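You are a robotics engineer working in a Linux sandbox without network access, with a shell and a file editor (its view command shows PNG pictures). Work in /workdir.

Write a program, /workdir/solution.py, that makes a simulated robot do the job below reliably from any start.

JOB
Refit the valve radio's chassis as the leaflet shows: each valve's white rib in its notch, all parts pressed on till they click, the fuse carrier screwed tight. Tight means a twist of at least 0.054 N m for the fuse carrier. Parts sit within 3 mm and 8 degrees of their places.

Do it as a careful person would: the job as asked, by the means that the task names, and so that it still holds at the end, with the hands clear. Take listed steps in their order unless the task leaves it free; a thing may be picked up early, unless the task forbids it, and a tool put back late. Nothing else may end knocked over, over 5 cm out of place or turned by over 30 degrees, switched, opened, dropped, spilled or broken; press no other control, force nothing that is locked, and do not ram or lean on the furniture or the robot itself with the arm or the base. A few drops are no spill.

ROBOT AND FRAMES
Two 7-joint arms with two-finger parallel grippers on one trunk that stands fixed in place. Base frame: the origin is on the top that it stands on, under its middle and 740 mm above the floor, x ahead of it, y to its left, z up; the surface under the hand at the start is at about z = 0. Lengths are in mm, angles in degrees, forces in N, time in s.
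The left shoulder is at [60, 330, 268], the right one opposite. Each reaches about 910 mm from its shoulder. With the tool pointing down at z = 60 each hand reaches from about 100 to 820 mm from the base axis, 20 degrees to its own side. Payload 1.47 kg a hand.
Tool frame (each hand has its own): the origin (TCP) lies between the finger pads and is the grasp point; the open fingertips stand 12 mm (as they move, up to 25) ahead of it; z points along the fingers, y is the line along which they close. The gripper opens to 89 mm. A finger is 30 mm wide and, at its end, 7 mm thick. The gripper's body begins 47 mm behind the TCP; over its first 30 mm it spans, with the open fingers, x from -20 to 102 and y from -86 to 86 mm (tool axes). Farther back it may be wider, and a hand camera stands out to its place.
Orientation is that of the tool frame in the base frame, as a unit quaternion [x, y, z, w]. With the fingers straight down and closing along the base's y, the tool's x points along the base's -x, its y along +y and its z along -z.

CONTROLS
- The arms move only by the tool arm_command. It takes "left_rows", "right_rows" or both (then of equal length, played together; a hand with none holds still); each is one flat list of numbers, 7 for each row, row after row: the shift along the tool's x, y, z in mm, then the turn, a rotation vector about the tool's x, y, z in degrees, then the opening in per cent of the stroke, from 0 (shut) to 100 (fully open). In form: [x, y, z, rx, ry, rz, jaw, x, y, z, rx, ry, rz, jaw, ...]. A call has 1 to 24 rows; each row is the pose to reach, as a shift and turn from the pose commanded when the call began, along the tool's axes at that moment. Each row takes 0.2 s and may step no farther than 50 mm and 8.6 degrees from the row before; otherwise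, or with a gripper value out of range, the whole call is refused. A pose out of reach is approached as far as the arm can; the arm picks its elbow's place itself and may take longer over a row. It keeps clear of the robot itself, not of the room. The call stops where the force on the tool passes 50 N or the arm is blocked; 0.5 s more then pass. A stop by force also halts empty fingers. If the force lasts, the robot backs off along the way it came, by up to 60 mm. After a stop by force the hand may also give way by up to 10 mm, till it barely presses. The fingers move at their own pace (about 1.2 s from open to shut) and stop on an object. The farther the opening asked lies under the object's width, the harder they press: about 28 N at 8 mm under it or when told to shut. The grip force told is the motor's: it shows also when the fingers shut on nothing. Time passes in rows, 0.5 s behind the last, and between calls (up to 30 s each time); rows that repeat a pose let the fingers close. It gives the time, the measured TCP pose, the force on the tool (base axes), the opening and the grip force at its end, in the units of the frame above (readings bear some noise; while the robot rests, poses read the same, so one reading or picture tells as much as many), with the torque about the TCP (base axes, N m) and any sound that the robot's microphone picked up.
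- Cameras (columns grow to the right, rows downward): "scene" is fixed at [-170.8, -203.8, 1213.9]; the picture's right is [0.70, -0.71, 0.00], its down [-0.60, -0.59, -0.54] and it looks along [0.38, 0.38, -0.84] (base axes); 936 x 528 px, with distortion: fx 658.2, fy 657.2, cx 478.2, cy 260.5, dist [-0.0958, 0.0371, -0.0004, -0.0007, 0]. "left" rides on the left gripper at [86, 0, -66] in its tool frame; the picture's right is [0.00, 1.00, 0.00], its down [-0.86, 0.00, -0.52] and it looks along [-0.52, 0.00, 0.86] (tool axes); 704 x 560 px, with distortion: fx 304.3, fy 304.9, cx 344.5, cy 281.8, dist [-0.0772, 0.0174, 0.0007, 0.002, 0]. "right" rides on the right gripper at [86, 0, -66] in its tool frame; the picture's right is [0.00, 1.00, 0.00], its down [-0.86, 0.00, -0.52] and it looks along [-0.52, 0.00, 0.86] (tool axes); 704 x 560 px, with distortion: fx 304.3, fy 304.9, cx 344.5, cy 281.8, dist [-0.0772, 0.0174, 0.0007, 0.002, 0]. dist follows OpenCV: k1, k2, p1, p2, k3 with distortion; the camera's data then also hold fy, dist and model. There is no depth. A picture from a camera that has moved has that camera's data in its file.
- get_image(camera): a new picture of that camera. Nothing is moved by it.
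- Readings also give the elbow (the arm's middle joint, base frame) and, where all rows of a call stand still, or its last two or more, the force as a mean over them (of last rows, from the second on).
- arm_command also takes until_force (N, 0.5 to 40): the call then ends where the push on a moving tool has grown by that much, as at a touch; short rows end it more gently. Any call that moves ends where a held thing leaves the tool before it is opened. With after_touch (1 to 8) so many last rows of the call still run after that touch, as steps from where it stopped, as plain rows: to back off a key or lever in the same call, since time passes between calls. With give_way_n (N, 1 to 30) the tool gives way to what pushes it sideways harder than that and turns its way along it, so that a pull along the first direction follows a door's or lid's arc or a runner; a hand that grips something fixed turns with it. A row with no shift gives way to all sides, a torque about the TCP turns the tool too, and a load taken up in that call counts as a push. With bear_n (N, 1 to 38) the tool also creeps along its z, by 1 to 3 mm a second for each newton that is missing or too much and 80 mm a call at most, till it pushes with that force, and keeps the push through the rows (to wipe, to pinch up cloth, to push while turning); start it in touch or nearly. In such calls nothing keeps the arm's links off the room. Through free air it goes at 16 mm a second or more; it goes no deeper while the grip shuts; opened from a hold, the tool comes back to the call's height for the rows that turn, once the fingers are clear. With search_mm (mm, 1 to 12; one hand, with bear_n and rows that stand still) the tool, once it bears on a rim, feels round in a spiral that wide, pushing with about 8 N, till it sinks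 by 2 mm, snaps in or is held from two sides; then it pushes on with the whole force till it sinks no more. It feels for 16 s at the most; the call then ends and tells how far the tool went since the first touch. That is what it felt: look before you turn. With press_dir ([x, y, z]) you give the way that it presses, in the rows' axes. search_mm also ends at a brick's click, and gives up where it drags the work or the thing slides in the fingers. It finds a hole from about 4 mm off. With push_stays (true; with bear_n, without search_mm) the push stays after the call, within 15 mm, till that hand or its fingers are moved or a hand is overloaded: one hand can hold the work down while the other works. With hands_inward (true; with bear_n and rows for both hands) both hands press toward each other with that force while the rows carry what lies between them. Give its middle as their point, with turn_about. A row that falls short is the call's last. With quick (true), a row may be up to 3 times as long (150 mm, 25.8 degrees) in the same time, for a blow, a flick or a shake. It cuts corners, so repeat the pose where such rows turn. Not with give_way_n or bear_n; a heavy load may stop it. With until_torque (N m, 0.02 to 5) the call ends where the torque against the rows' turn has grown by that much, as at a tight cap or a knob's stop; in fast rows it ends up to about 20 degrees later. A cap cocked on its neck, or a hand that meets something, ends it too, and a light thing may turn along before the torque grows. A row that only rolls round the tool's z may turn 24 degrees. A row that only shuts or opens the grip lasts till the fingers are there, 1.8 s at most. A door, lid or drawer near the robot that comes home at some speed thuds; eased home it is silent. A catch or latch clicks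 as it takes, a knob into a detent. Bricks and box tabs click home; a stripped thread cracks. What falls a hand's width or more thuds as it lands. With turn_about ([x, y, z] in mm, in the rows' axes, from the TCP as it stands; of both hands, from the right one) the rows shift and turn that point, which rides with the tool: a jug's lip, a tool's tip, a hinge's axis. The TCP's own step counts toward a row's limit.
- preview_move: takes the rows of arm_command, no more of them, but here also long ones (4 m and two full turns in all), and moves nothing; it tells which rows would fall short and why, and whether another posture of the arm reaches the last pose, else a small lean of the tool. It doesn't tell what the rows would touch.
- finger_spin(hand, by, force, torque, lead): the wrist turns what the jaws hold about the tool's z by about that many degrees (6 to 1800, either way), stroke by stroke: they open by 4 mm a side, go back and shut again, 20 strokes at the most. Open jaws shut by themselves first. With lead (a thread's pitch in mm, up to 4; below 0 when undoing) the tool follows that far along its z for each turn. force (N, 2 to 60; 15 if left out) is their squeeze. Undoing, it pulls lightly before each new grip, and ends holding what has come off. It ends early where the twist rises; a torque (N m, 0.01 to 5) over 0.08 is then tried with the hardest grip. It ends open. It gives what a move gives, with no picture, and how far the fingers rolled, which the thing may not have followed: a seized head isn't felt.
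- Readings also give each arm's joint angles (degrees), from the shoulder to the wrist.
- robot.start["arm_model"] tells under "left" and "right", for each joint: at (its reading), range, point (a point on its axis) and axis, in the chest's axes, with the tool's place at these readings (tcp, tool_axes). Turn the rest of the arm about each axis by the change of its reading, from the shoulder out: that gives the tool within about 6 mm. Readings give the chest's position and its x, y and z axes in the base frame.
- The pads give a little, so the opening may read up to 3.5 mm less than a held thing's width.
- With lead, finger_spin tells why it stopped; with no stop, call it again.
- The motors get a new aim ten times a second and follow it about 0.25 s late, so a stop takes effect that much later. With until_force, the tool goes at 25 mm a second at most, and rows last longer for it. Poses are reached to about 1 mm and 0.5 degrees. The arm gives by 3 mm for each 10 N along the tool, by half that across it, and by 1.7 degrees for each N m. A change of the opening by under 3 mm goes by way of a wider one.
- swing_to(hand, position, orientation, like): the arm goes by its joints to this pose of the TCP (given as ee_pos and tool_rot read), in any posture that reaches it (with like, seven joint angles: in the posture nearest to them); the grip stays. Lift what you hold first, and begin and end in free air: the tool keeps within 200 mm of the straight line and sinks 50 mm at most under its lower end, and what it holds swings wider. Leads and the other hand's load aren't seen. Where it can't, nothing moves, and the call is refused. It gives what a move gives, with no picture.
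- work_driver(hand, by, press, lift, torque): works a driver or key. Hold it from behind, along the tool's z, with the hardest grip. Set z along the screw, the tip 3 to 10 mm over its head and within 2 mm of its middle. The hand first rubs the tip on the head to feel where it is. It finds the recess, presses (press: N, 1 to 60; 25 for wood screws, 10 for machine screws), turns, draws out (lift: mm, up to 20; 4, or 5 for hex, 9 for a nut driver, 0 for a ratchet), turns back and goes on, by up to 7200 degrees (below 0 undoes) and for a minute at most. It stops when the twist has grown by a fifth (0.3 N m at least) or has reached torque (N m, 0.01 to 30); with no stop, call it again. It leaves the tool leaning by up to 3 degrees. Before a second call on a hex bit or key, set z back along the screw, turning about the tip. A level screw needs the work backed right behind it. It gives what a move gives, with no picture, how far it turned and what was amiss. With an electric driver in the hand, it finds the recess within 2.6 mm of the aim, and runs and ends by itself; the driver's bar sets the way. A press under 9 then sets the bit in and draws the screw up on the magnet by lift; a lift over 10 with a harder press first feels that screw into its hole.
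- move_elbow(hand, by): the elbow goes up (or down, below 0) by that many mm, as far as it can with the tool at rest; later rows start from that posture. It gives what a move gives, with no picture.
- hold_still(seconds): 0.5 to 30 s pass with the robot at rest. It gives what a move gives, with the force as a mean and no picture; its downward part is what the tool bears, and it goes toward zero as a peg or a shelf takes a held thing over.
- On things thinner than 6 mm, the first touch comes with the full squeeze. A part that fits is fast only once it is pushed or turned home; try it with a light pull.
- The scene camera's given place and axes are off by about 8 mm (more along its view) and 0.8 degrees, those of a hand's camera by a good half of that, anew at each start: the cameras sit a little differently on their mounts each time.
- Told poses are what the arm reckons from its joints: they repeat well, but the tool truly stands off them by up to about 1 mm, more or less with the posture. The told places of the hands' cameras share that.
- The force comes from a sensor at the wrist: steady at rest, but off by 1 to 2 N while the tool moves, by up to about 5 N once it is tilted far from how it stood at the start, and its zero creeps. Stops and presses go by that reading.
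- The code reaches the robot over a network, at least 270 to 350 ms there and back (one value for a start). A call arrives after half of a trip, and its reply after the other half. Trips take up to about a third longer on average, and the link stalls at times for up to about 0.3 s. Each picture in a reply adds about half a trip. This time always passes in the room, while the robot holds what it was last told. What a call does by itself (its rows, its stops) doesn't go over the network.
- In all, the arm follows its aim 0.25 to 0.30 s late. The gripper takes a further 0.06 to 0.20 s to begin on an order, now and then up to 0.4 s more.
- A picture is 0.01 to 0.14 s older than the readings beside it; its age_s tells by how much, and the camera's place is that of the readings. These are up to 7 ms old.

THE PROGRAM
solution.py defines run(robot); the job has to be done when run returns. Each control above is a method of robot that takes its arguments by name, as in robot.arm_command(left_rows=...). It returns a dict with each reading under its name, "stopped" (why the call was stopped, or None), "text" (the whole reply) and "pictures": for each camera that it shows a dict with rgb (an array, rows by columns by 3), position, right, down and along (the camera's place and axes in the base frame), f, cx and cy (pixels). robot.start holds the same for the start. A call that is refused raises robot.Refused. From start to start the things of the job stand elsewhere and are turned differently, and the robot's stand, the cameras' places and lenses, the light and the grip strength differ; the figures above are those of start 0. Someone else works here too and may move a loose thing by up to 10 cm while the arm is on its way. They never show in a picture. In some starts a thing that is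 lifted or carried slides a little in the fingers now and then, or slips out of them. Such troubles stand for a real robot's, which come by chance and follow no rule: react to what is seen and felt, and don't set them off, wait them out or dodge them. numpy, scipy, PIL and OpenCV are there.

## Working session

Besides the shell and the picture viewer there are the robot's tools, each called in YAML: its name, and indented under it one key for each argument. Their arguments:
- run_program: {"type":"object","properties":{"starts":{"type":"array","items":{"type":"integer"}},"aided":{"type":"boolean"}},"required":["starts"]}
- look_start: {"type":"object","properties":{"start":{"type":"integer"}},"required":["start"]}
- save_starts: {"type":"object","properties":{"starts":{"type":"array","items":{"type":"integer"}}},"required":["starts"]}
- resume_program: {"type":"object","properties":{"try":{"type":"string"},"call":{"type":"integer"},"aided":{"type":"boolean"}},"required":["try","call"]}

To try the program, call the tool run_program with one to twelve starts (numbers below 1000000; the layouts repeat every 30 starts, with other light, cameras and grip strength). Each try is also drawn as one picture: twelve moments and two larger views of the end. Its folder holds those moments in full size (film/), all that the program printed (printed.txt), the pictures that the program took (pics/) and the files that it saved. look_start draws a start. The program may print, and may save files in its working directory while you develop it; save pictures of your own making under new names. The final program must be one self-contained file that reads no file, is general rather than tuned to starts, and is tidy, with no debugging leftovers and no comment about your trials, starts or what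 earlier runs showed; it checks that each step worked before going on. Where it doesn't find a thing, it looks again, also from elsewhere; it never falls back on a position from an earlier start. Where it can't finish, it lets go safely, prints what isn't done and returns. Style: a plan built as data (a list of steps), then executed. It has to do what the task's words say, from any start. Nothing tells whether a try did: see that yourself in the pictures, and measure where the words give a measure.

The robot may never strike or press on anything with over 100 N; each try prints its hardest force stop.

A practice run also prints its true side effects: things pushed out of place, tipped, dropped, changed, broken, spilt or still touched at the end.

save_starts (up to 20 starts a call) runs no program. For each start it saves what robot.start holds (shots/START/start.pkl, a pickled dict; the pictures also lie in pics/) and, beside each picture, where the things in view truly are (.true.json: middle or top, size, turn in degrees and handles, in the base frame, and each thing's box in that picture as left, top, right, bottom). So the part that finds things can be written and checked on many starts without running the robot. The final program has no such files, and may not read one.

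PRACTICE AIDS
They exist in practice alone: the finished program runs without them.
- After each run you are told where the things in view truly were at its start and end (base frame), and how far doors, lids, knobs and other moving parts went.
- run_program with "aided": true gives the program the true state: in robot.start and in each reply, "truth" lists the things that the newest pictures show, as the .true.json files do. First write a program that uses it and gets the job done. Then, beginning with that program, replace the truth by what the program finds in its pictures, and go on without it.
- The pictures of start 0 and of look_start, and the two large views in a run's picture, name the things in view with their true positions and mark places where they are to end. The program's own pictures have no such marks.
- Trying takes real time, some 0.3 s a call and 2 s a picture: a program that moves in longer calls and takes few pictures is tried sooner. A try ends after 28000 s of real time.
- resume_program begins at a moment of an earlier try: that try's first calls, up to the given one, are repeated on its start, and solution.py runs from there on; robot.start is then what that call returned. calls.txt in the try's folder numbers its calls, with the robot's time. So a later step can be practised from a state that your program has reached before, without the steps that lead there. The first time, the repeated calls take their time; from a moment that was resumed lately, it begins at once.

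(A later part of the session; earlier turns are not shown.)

```bash
cd /workdir; ls runs; tail -n 30 runs/00[6-9]*/printed.txt
```

```text
002_start1
004_start8
005_start8
006_start1
006_start15
006_start8
006_start9
==> runs/006_start1/printed.txt <==
left_ee_pos: [249.5, 311.6, 133.5]
left_tool_rot: [-0.094, 0.987, 0.012, 0.132]
left_wrist_force: [0.1, 0.0, 0.2]
left_moment: [0.0, 0.03, 0.0]
left_opening: 88.9
left_finger_force: 0.0
left_joint angles: [62.0, -115.7, -48.0, 181.2, -63.1, 109.8, -112.0]
left_elbow: [-35.9, 594.8, 173.0]
left hand out of reach, approached as far as the arm can: row 9 (row 9: the arm would meet the robot's body; short by 12.0 mm and 3.0 degrees)
right_ee_pos: [399.8, -400.2, 379.9]
right_tool_rot: [0.001, 1.0, 0.0, 0.0]
right_wrist_force: [-0.3, 0.1, 0.1]
right_moment: [-0.02, -0.04, 0.0]
right_opening: 88.9
right_finger_force: 0.0
right_joint angles: [60.2, -43.2, -44.8, 113.5, -29.2, 98.8, -160.5]
right_elbow: [6.1, -499.1, 506.9]
left joints allow a turn about the tool's z of: [0.0, -280.0]
chest position: [0.1, -0.1, 268.0]
chest axes: [[1.0, -0.0002, 0.0], [0.0002, 1.0, 0.0], [0.0, 0.0, 1.0]]
6 silver valve 94.0 0 [249.5, 311.6, 133.5] sim 3.6 move 5.9 shot 4.3
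7 silver valve 94.0 75 [234.1, 277.9, 134.4] sim 3.6 move 6.2 shot 2.7
8 fuse carrier -62.0 0 [413.0, 152.5, 133.8] sim 3.7 move 6.1 shot 4.0
9 fuse carrier -62.0 75 [462.7, 87.5, 133.8] sim 3.8 move 5.8 shot 2.7
hold 8.451378107070923
hold 8.629053354263306
hold 8.137328386306763
prev 1.9545273780822754
scene 2.961831569671631
wall 1798015177.6171193

==> runs/006_start15/printed.txt <==
wall 1798015061.6343691
0 gold valve -69.0 0 [291.4, 293.9, 133.3] sim 2.9 move 4.9 shot 2.8
1 gold valve -69.0 75 [322.9, 253.1, 133.4] sim 3.9 move 5.7 shot 4.1
2 black valve -91.0 0 [252.8, 442.2, 133.1] sim 3.9 move 6.2 shot 2.7
3 black valve -91.0 75 [276.5, 411.3, 133.7] sim 3.8 move 6.7 shot 3.9
4 silver valve -150.0 0 [353.2, 374.4, 133.0] sim 4.0 move 6.5 shot 3.1
5 silver valve -150.0 75 [379.0, 340.8, 133.1] sim 3.8 move 5.7 shot 3.9
6 fuse carrier -119.0 0 [266.3, 361.7, 133.4] sim 3.9 move 6.5 shot 2.6
7 fuse carrier -119.0 75 [316.6, 296.6, 133.3] sim 3.8 move 6.1 shot 4.0
8 green wave coil 145.0 0 [133.2, -11.2, 133.8] sim 4.1 move 5.7 shot 3.0
9 green wave coil 145.0 75 [180.9, -72.2, 133.4] sim 3.9 move 5.6 shot 4.4
hold 7.272304534912109
hold 8.252686262130737
hold 8.374626159667969
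prev 1.7200331687927246
scene 2.950359582901001
wall 1798015186.939867

==> runs/006_start8/printed.txt <==
wall 1798015060.3847234
0 red valve 174.0 0 [250.4, 429.5, 132.9] sim 3.5 move 5.7 shot 4.2
1 red valve 174.0 75 [282.6, 388.1, 132.8] sim 3.7 move 5.8 shot 2.5
2 gold valve 170.0 0 [336.5, 432.3, 133.4] sim 3.8 move 6.2 shot 3.5
3 gold valve 170.0 75 [368.2, 390.5, 132.5] sim 3.8 move 6.1 shot 3.1
4 silver valve 80.0 0 [346.8, 336.4, 133.2] sim 3.8 move 6.0 shot 4.0
5 silver valve 80.0 75 [372.3, 303.9, 133.3] sim 3.8 move 6.1 shot 2.8
6 fuse carrier -42.0 0 [400.4, 407.7, 132.9] sim 3.7 move 6.0 shot 3.8
7 fuse carrier -42.0 75 [450.9, 342.4, 132.8] sim 3.8 move 5.3 shot 3.2
8 green wave coil 98.0 0 [232.6, 491.7, 133.8] sim 3.6 move 6.1 shot 3.9
9 green wave coil 98.0 75 [280.8, 431.4, 133.5] sim 3.8 move 5.8 shot 2.7
hold 7.015316486358643
hold 8.108164310455322
hold 7.9701104164123535
prev 2.0972776412963867
scene 3.1123578548431396
wall 1798015185.0584257

==> runs/006_start9/printed.txt <==
left_tool_rot: [-0.158, 0.98, 0.018, 0.123]
left_wrist_force: [-0.2, 0.1, 0.4]
left_moment: [-0.01, -0.03, 0.0]
left_opening: 88.8
left_finger_force: 0.2
left_joint angles: [43.4, -82.8, -54.1, 173.5, -65.6, 78.6, -121.9]
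left_elbow: [-119.0, 558.0, 334.9]
right_ee_pos: [399.8, -399.4, 379.7]
right_tool_rot: [0.0, 1.0, -0.002, 0.001]
right_wrist_force: [0.1, 0.1, -0.1]
right_moment: [-0.01, 0.01, 0.0]
right_opening: 88.8
right_finger_force: 0.1
right_joint angles: [59.6, -42.8, -44.5, 113.8, -29.0, 98.5, -160.8]
right_elbow: [5.0, -497.0, 508.1]
left joints allow a turn about the tool's z of: [60.0, -360.0]
the left forearm leant on something, up to 56 N
chest position: [0.1, 0.1, 267.9]
chest axes: [[1.0, 0.0, 0.0], [0.0, 1.0, 0.0], [0.0, 0.0, 1.0]]
head pan, tilt: [9.6, 63.5]
hardest press of base, trunk or arm so far: 766 N
stops so far: 2
stopped in row 4 (left hand): the arm was blocked (forearm on something outside); the commanded pose is now the measured one
9 fuse carrier 126.0 75 [305.7, 363.3, 131.9] sim 2.9 move 4.3 shot 2.8
hold 8.056190490722656
hold 9.237139701843262
hold 8.139911651611328
prev 1.9473934173583984
scene 2.7322330474853516
wall 1798015175.246279
```

```bash
cd /workdir; python3 - <<'E'
import cv2,numpy as np,glob
rows=[]
for s in (1,8,9,15):
    ims=[]
    for k in range(10):
        im=cv2.imread(f'runs/006_start{s}/p{k:02d}.png')
        ims.append(cv2.resize(im[160:380,265:425][::-1,::-1],None,fx=2.4,fy=2.4,interpolation=cv2.INTER_CUBIC))
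    rows.append(np.hstack(ims[:5]));rows.append(np.hstack(ims[5:]))
cv2.imwrite('pics/t.png',np.vstack(rows[:4]));cv2.imwrite('pics/t2.png',np.vstack(rows[4:]))
E
```

```text
(no output)
```

View /workdir/pics/t.png

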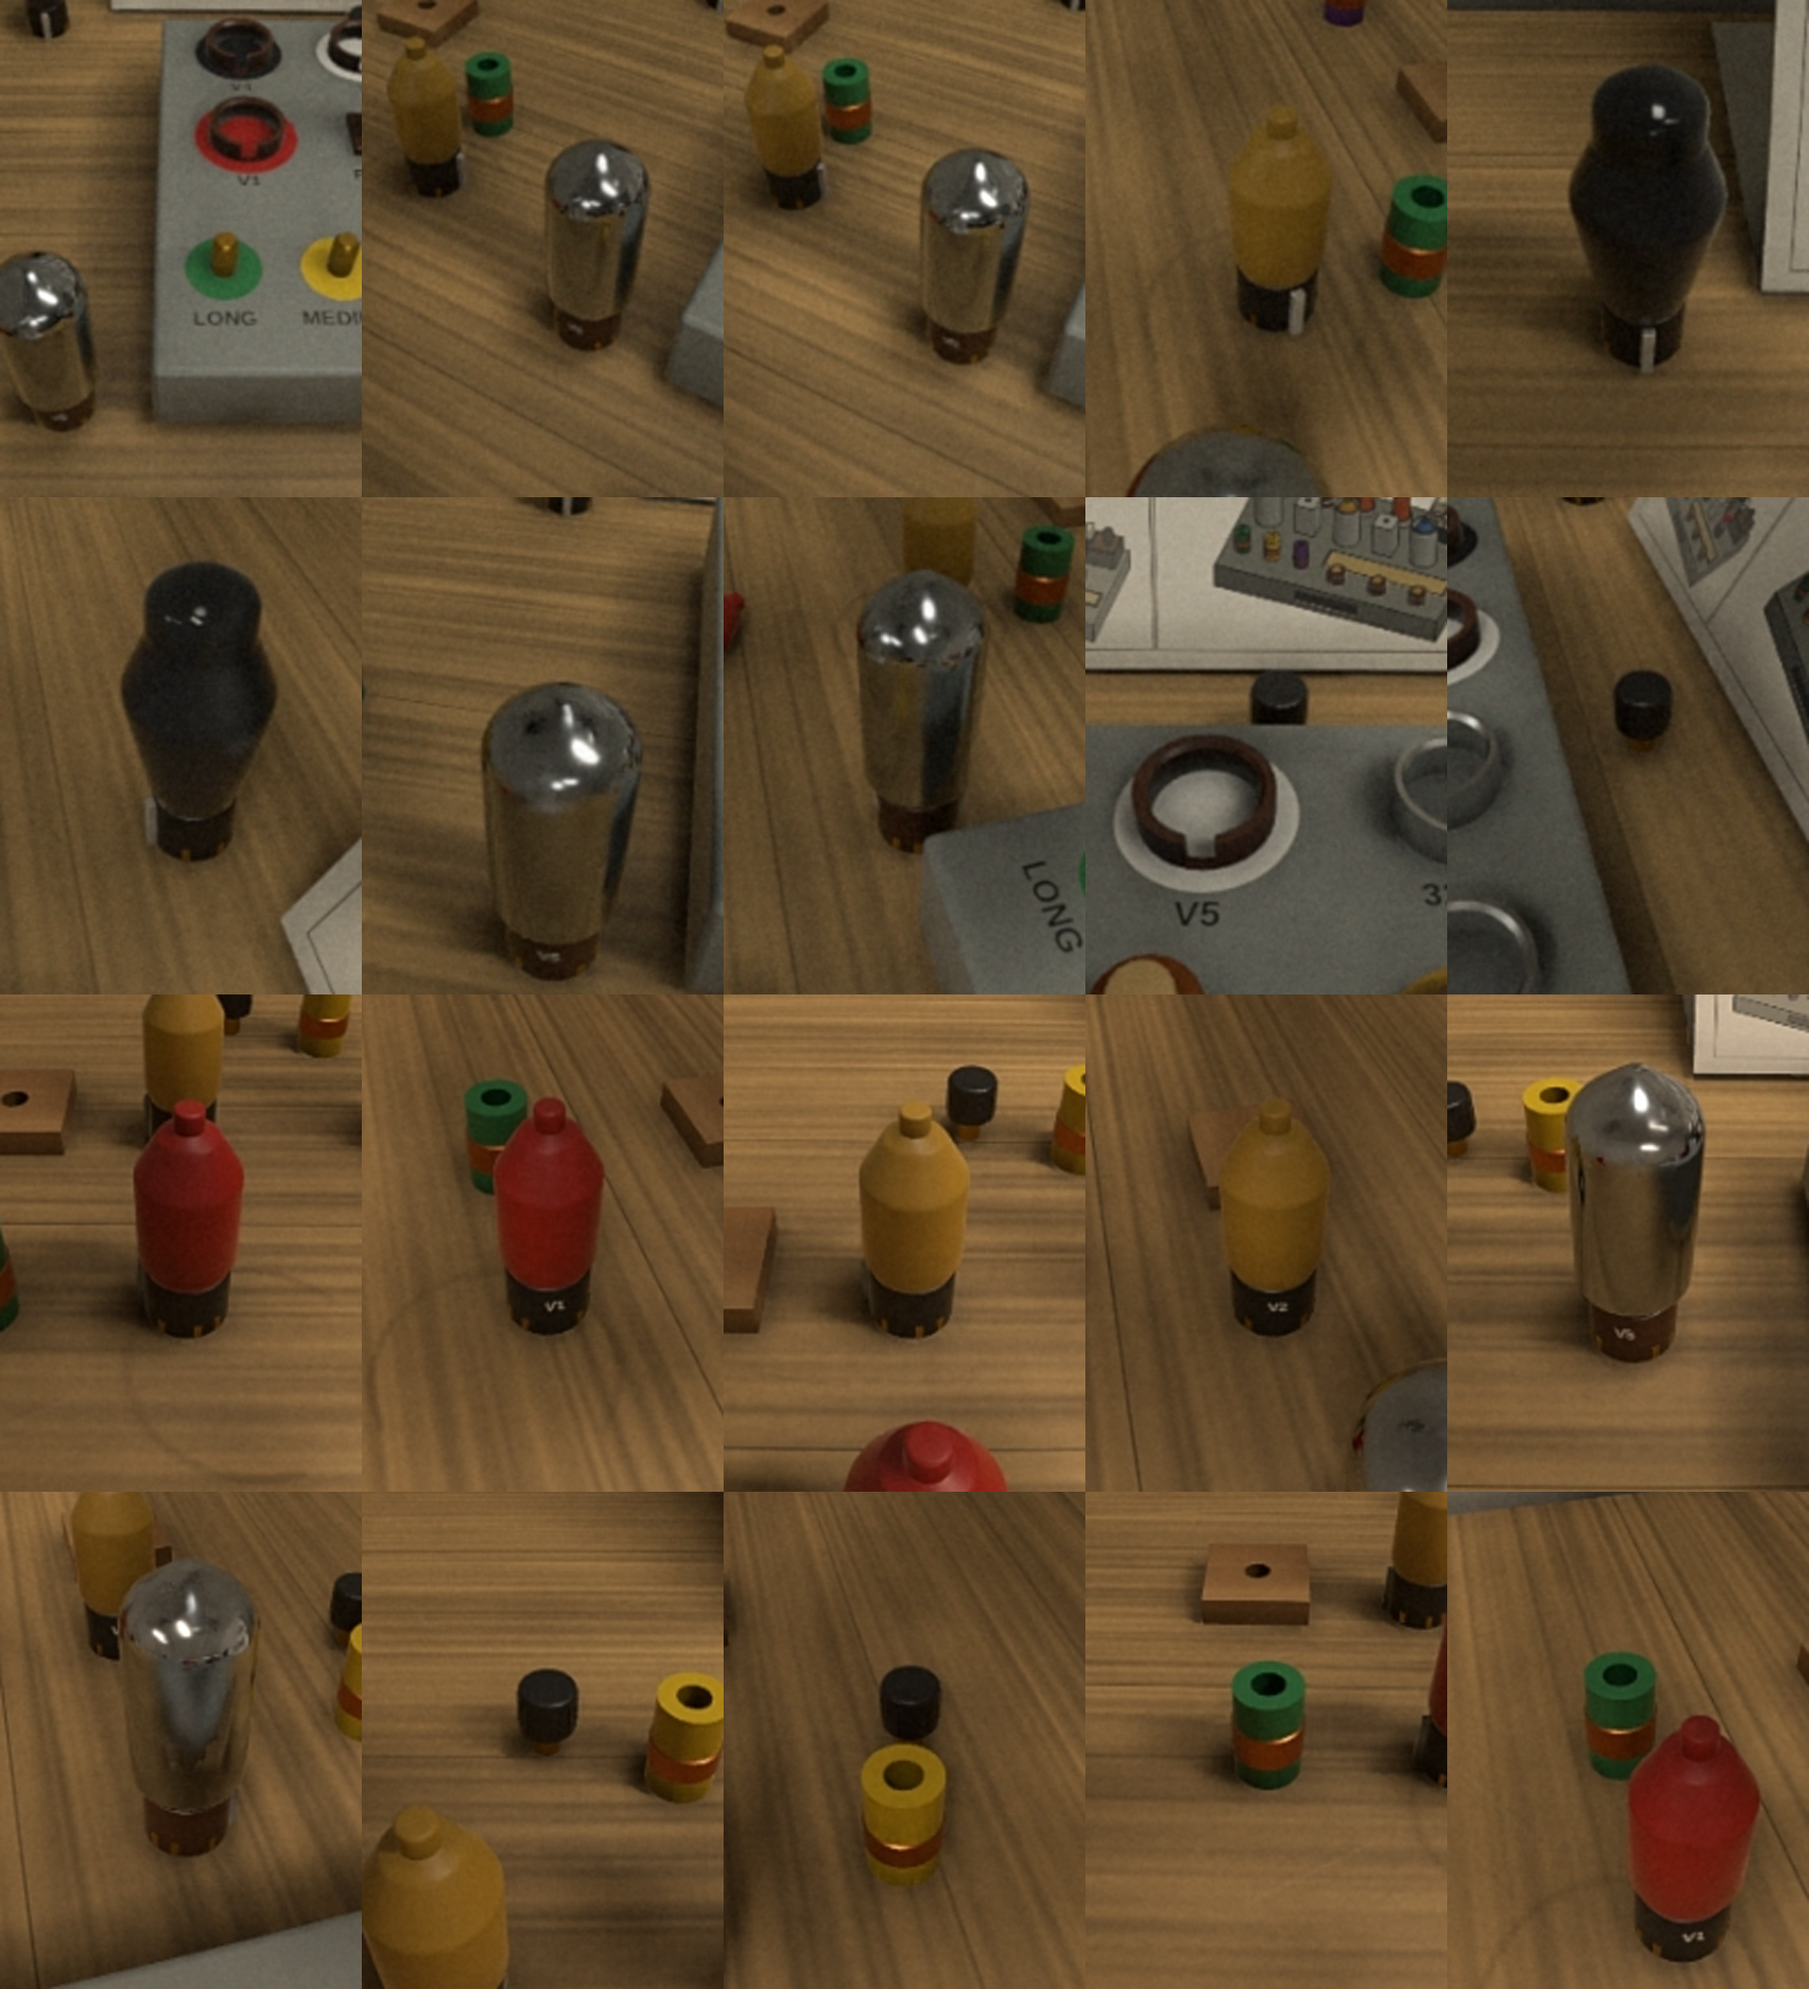

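View /workdir/pics/t2.png

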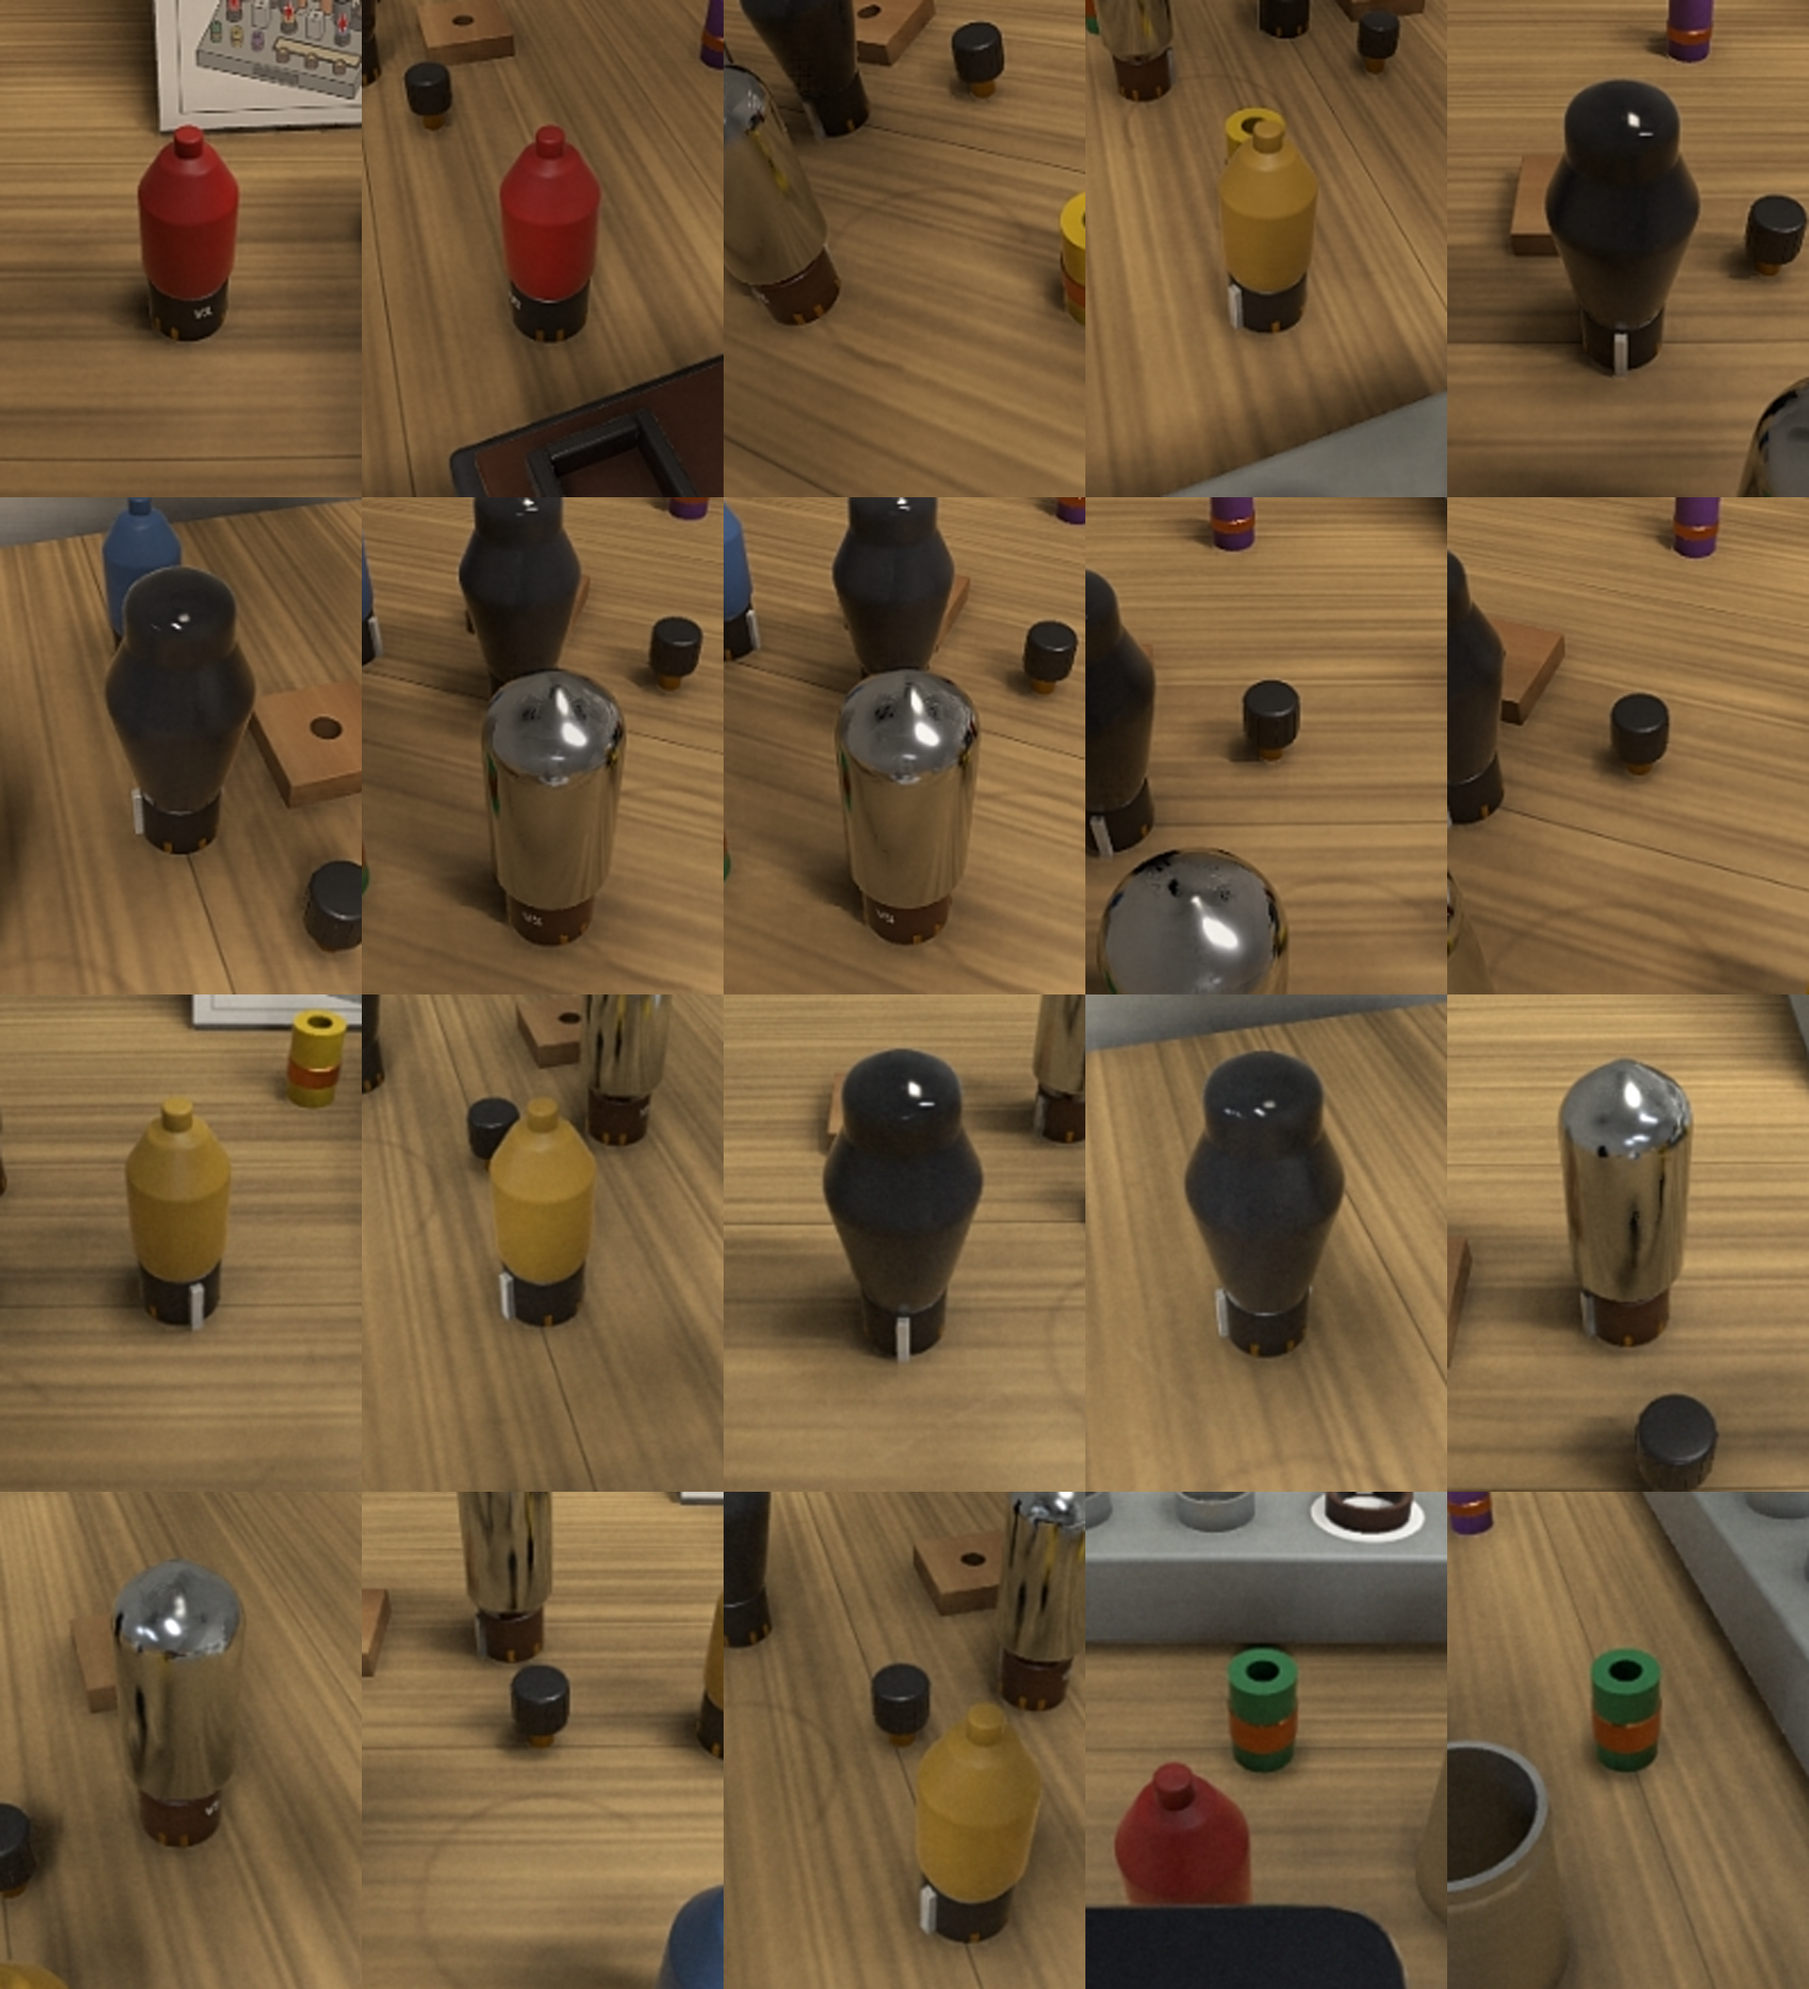

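```bash
cd /workdir; cat > dev/ba.py <<'E'
import pickle,glob,cv2,numpy as np,sys
from scipy.spatial.transform import Rotation as Rot
from scipy.optimize import least_squares
from scipy.sparse import lil_matrix
def load(f):
    p=pickle.load(open(f,'rb')); p['R']=np.array([p['right'],p['down'],p['along']]).T
    u,_,v=np.linalg.svd(p['R']); p['R']=u@v; p['K']=np.array([[p['f'],0,p['cx']],[0,p['fy'],p['cy']],[0,0,1]]); return p
def projc(X,f,fy,cx,cy,d):
    x=X[...,0]/X[...,2]; y=X[...,1]/X[...,2]; r=x*x+y*y; k=1+d[0]*r+d[1]*r*r
    return np.stack([f*(x*k+2*d[2]*x*y+d[3]*(r+2*x*x))+cx, fy*(y*k+d[2]*(r+2*y*y)+2*d[3]*x*y)+cy],-1)
def proj(p,X): return projc((np.asarray(X,float)-p['position'])@p['R'],p['f'],p['fy'],p['cx'],p['cy'],p['dist'])
def rays(p,uv):
    n=cv2.undistortPointsIter(np.asarray(uv,'f8').reshape(-1,1,2),p['K'],np.array(p['dist']),None,None,(3,30,1e-9)).reshape(-1,2)
    d=np.c_[n,np.ones(len(n))]@p['R'].T; return d/np.linalg.norm(d,axis=1,keepdims=True)
def ortho(p,z,x0,x1,y0,y1,s):
    X,Y=np.meshgrid(np.arange(x0,x1,s),np.arange(y0,y1,s),indexing='ij')
    P=np.stack([X,Y,np.full_like(X,z)],-1); uv=proj(p,P).astype('f4')
    c=(P-p['position'])@p['R']; ok=(c[...,2]>0)&(np.hypot(c[...,0],c[...,1])<1.9*c[...,2])&(uv[...,0]>0)&(uv[...,0]<p['rgb'].shape[1]-1)&(uv[...,1]>0)&(uv[...,1]<p['rgb'].shape[0]-1)
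    return cv2.remap(p['rgb'],uv[...,0],uv[...,1],cv2.INTER_CUBIC)*ok[...,None].astype('u1'),ok,uv
if __name__=='__main__':
    P=[load(f) for f in sorted(glob.glob('runs/005_start8/c*.pkl'))]
    sift=cv2.SIFT_create(contrastThreshold=0.02,enable_precise_upscale=True); F=[]
    for p in P:
        o,ok,uv=ortho(p,38,200,480,-110,310,0.4)
        ok&=(uv[...,1]<335)
        k,d=sift.detectAndCompute(cv2.cvtColor(o,cv2.COLOR_RGB2GRAY),cv2.erode(ok.astype('u1'),np.ones((15,15))))
        q=np.array([a.pt for a in k]); W=np.c_[200+q[:,1]*.4,-110+q[:,0]*.4,np.full(len(q),38.)]
        F.append((W,proj(p,W),d))
    par={}
    def find(a):
        while par.setdefault(a,a)!=a: a=par[a]
        return a
    for i in range(len(P)):
        for j in range(i+1,len(P)):
            m=(np.linalg.norm(F[i][0][:,None]-F[j][0][None],axis=2)<14).astype('u1')
            for mm in cv2.BFMatcher().knnMatch(F[i][2],F[j][2],2,mask=m):
                if len(mm)==2 and mm[0].distance<0.55*mm[1].distance and mm[0].distance<130: par[find((i,mm[0].queryIdx))]=find((j,mm[0].trainIdx))
    tr={}
    for a in list(par): tr.setdefault(find(a),[]).append(a)
    tr=[t for t in tr.values() if len(t)>=5 and len({a for a,_ in t})==len(t)]
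    print(len(tr),sum(map(len,tr)))
    ci=np.array([a for t in tr for a,_ in t]); pi=np.array([n for n,t in enumerate(tr) for _ in t]); ob=np.array([F[a][1][b] for t in tr for a,b in t])
    X0=np.array([np.mean([F[a][0][b] for a,b in t],0) for t in tr]); N=len(P)
    C=np.array([p['position'] for p in P]); R=np.array([p['R'] for p in P]); p0=P[0]
    def cams(x):
        e=x[12:12+6*N].reshape(N,6)
        return C+R@x[:3]+e[:,:3], Rot.from_rotvec(e[:,3:],degrees=True).as_matrix()@R@Rot.from_rotvec(x[3:6],degrees=True).as_matrix()
    def res(x,keep):
        c,r=cams(x); X=x[12+6*N:].reshape(-1,3)
        q=np.einsum('ni,nij->nj',X[pi]-c[ci],r[ci])
        e=projc(q,p0['f']+x[6],p0['fy']+x[7],p0['cx']+x[8],p0['cy']+x[9],p0['dist']+np.array([x[10],x[11],0,0,0])*.001)-ob
        return np.r_[(e*keep[:,None]).ravel()/.25,(x[12:12+6*N].reshape(N,6)/[.4,.4,.4,.1,.1,.1]).ravel(),x[6:12]/float(sys.argv[1])]
    x=np.r_[np.zeros(12+6*N),X0.ravel()]
    keep=np.ones(len(ob))
    import scipy.sparse as sp, scipy.sparse.linalg as sl
    for it in range(12):
        r0=res(x,keep); M=2*len(ob); I=[];Jc=[];V=[]
        def add(rows,cols,v): I.append(rows);Jc.append(cols);V.append(v)
        for k in range(12):
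            d=np.zeros(len(x)); d[k]=1e-4; v=(res(x+d,keep)-r0)/1e-4; add(np.arange(len(r0)),np.full(len(r0),k),v)
        for k in range(6):
            d=np.zeros(len(x)); d[12+k:12+6*N:6]=1e-4; v=(res(x+d,keep)-r0)/1e-4
            add(np.arange(M),np.repeat(12+6*ci+k,2),v[:M]); rr=M+6*np.arange(N)+k; add(rr,12+6*np.arange(N)+k,v[rr])
        for k in range(3):
            d=np.zeros(len(x)); d[12+6*N+k::3]=1e-4; v=(res(x+d,keep)-r0)/1e-4; add(np.arange(M),np.repeat(12+6*N+3*pi+k,2),v[:M])
        J=sp.csr_matrix((np.concatenate(V),(np.concatenate(I),np.concatenate(Jc))),shape=(len(r0),len(x)))
        x=x-sl.spsolve((J.T@J+1e-4*sp.eye(len(x))).tocsc(),J.T@r0)
        e=np.linalg.norm(res(x,np.ones(len(ob)))[:M].reshape(-1,2),axis=1)*.25
        keep=1/np.sqrt(1+(e/max(.4,4*.6**it))**2)
    np.set_printoptions(precision=2,suppress=True,linewidth=150)
    print('he',x[:12],'err med',np.median(e)); print(x[12:12+6*N].reshape(N,6).std(0))
    X=x[12+6*N:].reshape(-1,3); h,b=np.histogram(X[:,2],np.arange(30,46,.5)); print(list(zip(b,h)))
    m=abs(X[:,2]-b[h.argmax()]-.25)<.8; print('plane',np.linalg.lstsq(np.c_[X[m,0]-340,X[m,1]-100,np.ones(m.sum())]*[.01,.01,1],X[m,2],rcond=None)[0])
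    c,r=cams(x)
    for i,p in enumerate(P): p['position']=c[i]; p['R']=r[i]
    pickle.dump(P,open('dev/ba8.pkl','wb'))
E
python3 dev/ba.py 3; python3 dev/ba.py 0.001
```

```text
1189 12232
he [ 1.85  2.74  6.49  0.23  0.06 -0.23  0.38  0.36 -0.51 -0.4  -0.07  0.01] err med 0.1254127522093288
[0.13 0.12 0.15 0.03 0.02 0.02]
[(np.float64(30.0), np.int64(0)), (np.float64(30.5), np.int64(0)), (np.float64(31.0), np.int64(0)), (np.float64(31.5), np.int64(0)), (np.float64(32.0), np.int64(0)), (np.float64(32.5), np.int64(0)), (np.float64(33.0), np.int64(0)), (np.float64(33.5), np.int64(1)), (np.float64(34.0), np.int64(0)), (np.float64(34.5), np.int64(0)), (np.float64(35.0), np.int64(1)), (np.float64(35.5), np.int64(1)), (np.float64(36.0), np.int64(0)), (np.float64(36.5), np.int64(0)), (np.float64(37.0), np.int64(0)), (np.float64(37.5), np.int64(0)), (np.float64(38.0), np.int64(0)), (np.float64(38.5), np.int64(2)), (np.float64(39.0), np.int64(0)), (np.float64(39.5), np.int64(0)), (np.float64(40.0), np.int64(0)), (np.float64(40.5), np.int64(1)), (np.float64(41.0), np.int64(2)), (np.float64(41.5), np.int64(0)), (np.float64(42.0), np.int64(1)), (np.float64(42.5), np.int64(0)), (np.float64(43.0), np.int64(2)), (np.float64(43.5), np.int64(1)), (np.float64(44.0), np.int64(4)), (np.float64(44.5), np.int64(516)), (np.float64(45.0), np.int64(39))]
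plane [ 0.18  0.06 44.85]
1189 12232
he [ 2.06  2.98  6.36  0.19  0.08 -0.24  0.   -0.   -0.   -0.   -0.   -0.  ] err med 0.1277821391489918
[0.13 0.13 0.17 0.04 0.04 0.02]
[(np.float64(30.0), np.int64(0)), (np.float64(30.5), np.int64(0)), (np.float64(31.0), np.int64(0)), (np.float64(31.5), np.int64(0)), (np.float64(32.0), np.int64(0)), (np.float64(32.5), np.int64(0)), (np.float64(33.0), np.int64(0)), (np.float64(33.5), np.int64(0)), (np.float64(34.0), np.int64(1)), (np.float64(34.5), np.int64(0)), (np.float64(35.0), np.int64(1)), (np.float64(35.5), np.int64(2)), (np.float64(36.0), np.int64(0)), (np.float64(36.5), np.int64(0)), (np.float64(37.0), np.int64(0)), (np.float64(37.5), np.int64(0)), (np.float64(38.0), np.int64(0)), (np.float64(38.5), np.int64(2)), (np.float64(39.0), np.int64(0)), (np.float64(39.5), np.int64(0)), (np.float64(40.0), np.int64(0)), (np.float64(40.5), np.int64(1)), (np.float64(41.0), np.int64(1)), (np.float64(41.5), np.int64(0)), (np.float64(42.0), np.int64(1)), (np.float64(42.5), np.int64(0)), (np.float64(43.0), np.int64(1)), (np.float64(43.5), np.int64(1)), (np.float64(44.0), np.int64(2)), (np.float64(44.5), np.int64(231)), (np.float64(45.0), np.int64(327))]
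plane [ 0.19 -0.02 45.09]
```

```bash
cd /workdir; cat > dev/orth.py <<'E'
import sys; sys.path.insert(0,'dev')
from ba import *
P=pickle.load(open('dev/ba8.pkl','rb'))
def med(z,u0,u1,v0,v1,s):
    S=[]
    for p in P:
        o,ok,uv=ortho(p,z,340+v0,340+v1,100-u1,100-u0,s); ok&=uv[...,1]<335
        S.append(np.where(ok[...,None],o,np.nan).astype('f2'))
    S=np.array(S); out=np.concatenate([np.nanmedian(S[:,i:i+50].astype('f4'),0) for i in range(0,S.shape[1],50)])
    return np.nan_to_num(out)[::-1,::-1].astype('u1')
import warnings; warnings.simplefilter('ignore')
o=med(45,-185,185,-115,115,.25)
o=np.ascontiguousarray((255*(o/200.).clip(0,1)**.8).astype('u1')[:,:,::-1])
for u in range(-180,181,20): cv2.line(o,(int((u+185)*4-1),0),(int((u+185)*4-1),10),(0,255,255)); cv2.putText(o,str(u),(int((u+185)*4-10),24),0,.4,(0,255,255))
for v in range(-100,101,20): cv2.line(o,(0,int((115-v)*4-1)),(10,int((115-v)*4-1)),(0,255,255)); cv2.putText(o,str(v),(12,int((115-v)*4+3)),0,.4,(0,255,255))
cv2.imwrite('pics/t.png',o)
E
python3 dev/orth.py
```

```text
(no output)
```

View /workdir/pics/t.png

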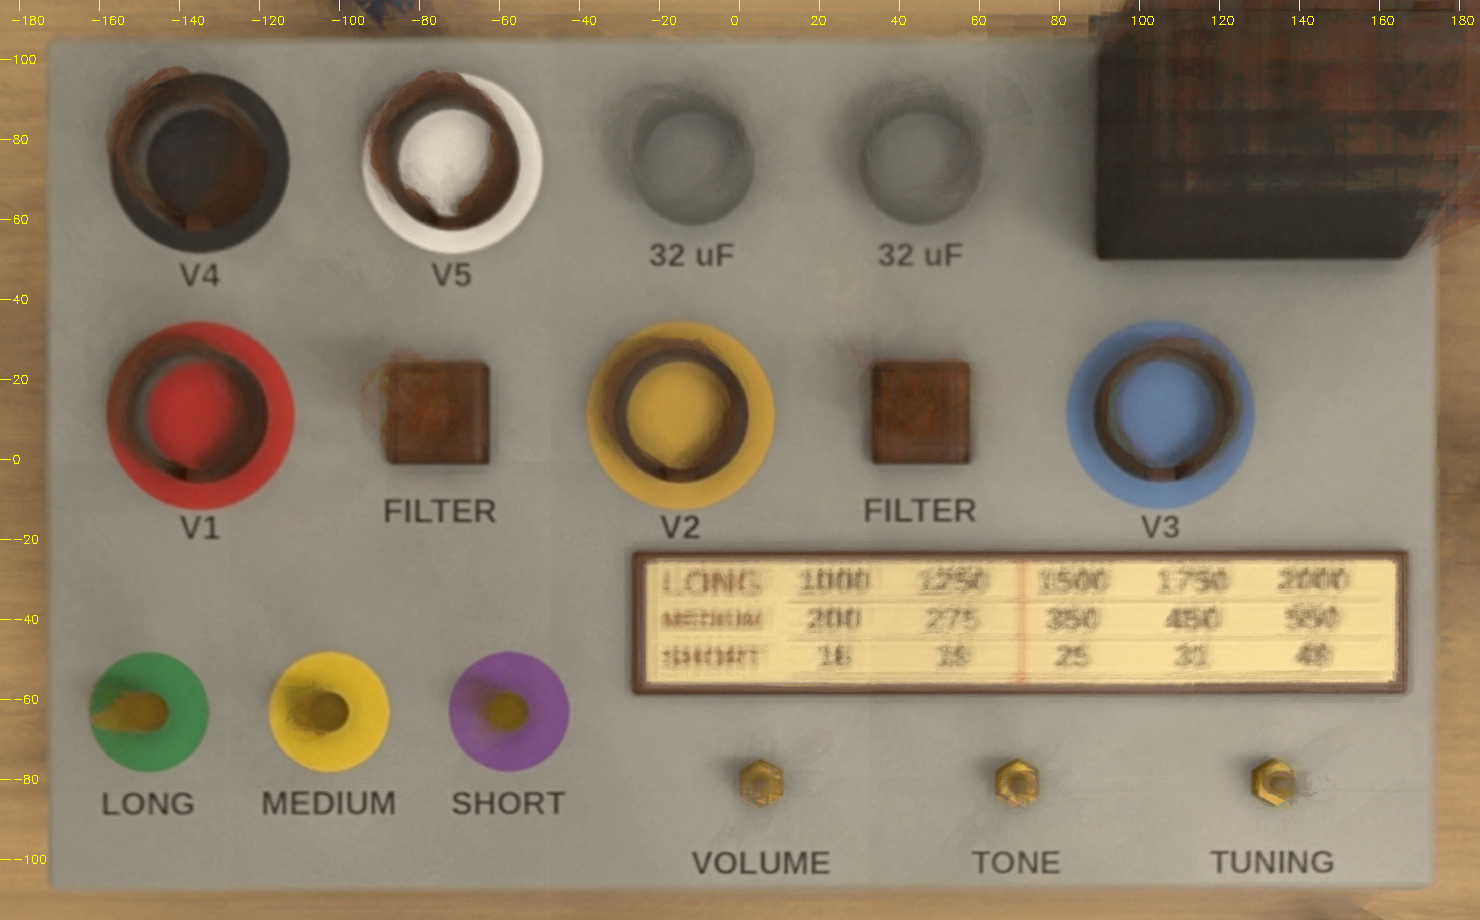

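```bash
cd /workdir; cat > dev/fitc.py <<'E'
import sys; sys.path.insert(0,'dev')
from ba import *
import warnings; warnings.simplefilter('ignore')
P=pickle.load(open('dev/ba8.pkl','rb'))
for p in P: p['g']=cv2.GaussianBlur(np.sqrt(p['rgb'].astype('f4')),(0,0),.6)
def W(u,v,z): return np.stack([340+v,100-u,z+0*u],-1)
def samp(p,uv): return cv2.remap(p['g'],uv[...,0].astype('f4'),uv[...,1].astype('f4'),cv2.INTER_LINEAR)
def fit(curve,x0,w=(4,2.5,1.5,1.5)):
    x=np.array(x0,float)
    for ww in w:
        obs=[]
        for p in P:
            X,T=curve(x); a=proj(p,X); b=proj(p,X+T*.1); t=b-a; t/=np.linalg.norm(t,axis=1,keepdims=True); n=np.c_[t[:,1],-t[:,0]]
            c=(X-p['position'])@p['R']
            ok=(a[:,0]>15)&(a[:,0]<690)&(a[:,1]>15)&(a[:,1]<330)&(c[:,2]>.5*np.linalg.norm(c,axis=1))
            if ok.sum()<5: continue
            s=np.arange(-ww-.5,ww+.6,.25); v=samp(p,a[:,None]+n[:,None]*s[None,:,None])
            g=np.linalg.norm(v[:,4:]-v[:,:-4],axis=2); k=g.argmax(1); ok&=(k>0)&(k<g.shape[1]-1)&(g.max(1)>.35)
            obs.append((p,ok,n,a+n*s[2:-2][k][:,None]))
        f=lambda x:np.concatenate([((proj(p,curve(x)[0])-e)*n).sum(1)[ok] for p,ok,n,e in obs])
        r=least_squares(f,x,loss='cauchy',f_scale=.4); x=r.x
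    return x,np.median(abs(r.fun)),len(r.fun)
th=np.linspace(0,2*np.pi,48,endpoint=False)
circ=lambda x:(W(x[0]+x[3]*np.cos(th),x[1]+x[3]*np.sin(th),x[2]),W(-np.sin(th),np.cos(th),0)-W(0*th,0*th,0))
def rect(x):
    s=np.linspace(-.8,.8,12); o=np.ones(12); a=np.r_[s,s,o,-o]; b=np.r_[o,-o,s,s]; tu=np.r_[o,o,0*o,0*o]
    return W(x[0]+x[3]*a,x[1]+x[4]*b,x[2]),W(tu,1-tu,0)-W(0*a,0*a,0)
def stack(z,u,v,h,s=.25):
    S=[]
    for p in P:
        o,ok,uv=ortho(p,z,340+v-h,340+v+h,100-u-h,100-u+h,s); ok&=uv[...,1]<335
        if ok.mean()>.8: S.append(np.where(ok[...,None],o,np.nan).astype('f4'))
    return np.nan_to_num(np.nanmedian(S,0))[::-1,::-1]
if __name__=='__main__':
    np.set_printoptions(precision=2,suppress=True)
    for u,v,r in [(-135,74,22.5),(-72,74,22.5),(-135,11,23.5),(-15,11,23.5),(105,11,23.5),(-148,-63,15),(-103,-63,15),(-58,-63,15)]:
        print(fit(circ,[u,v,45,r]))
    rows=[]
    for u,v,zs in [(-15,11,range(48,64,2)),(45,74,range(48,64,2)),(45,11,(48,51,54,70,80,85,88,91)),(-103,-63,range(58,74,2)),(69,-81,range(48,64,2)),(110,75,range(80,100,2)[:8]),(148,75,range(82,100,2)[:8])]:
        ims=[]
        for z in zs:
            o=np.ascontiguousarray((255*(stack(z,u,v,24,.2)/200).clip(0,1)**.6).astype('u1')[:,:,::-1]); cv2.putText(o,str(z),(4,18),0,.6,(0,255,255),2); ims.append(o)
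        rows.append(np.hstack(ims))
    cv2.imwrite('pics/t.png',np.vstack(rows))
E
python3 dev/fitc.py
```

```text
(array([-134.74,   73.92,   45.3 ,   22.39]), np.float64(0.24262301476243467), 801)
(array([-71.68,  73.99,  45.2 ,  22.48]), np.float64(0.24334870671993403), 978)
(array([-134.71,   10.88,   45.14,   23.41]), np.float64(0.24486738326657087), 919)
(array([-14.71,  10.99,  45.08,  23.46]), np.float64(0.24861813075714956), 1217)
(array([105.28,  11.15,  45.09,  23.53]), np.float64(0.24488473385478984), 1036)
(array([-147.65,  -63.18,   44.95,   14.92]), np.float64(0.23331376696915138), 671)
(array([-102.56,  -63.13,   44.96,   14.95]), np.float64(0.24262042757799673), 1004)
(array([-57.59, -63.06,  44.95,  14.98]), np.float64(0.24223653388527194), 1061)
```

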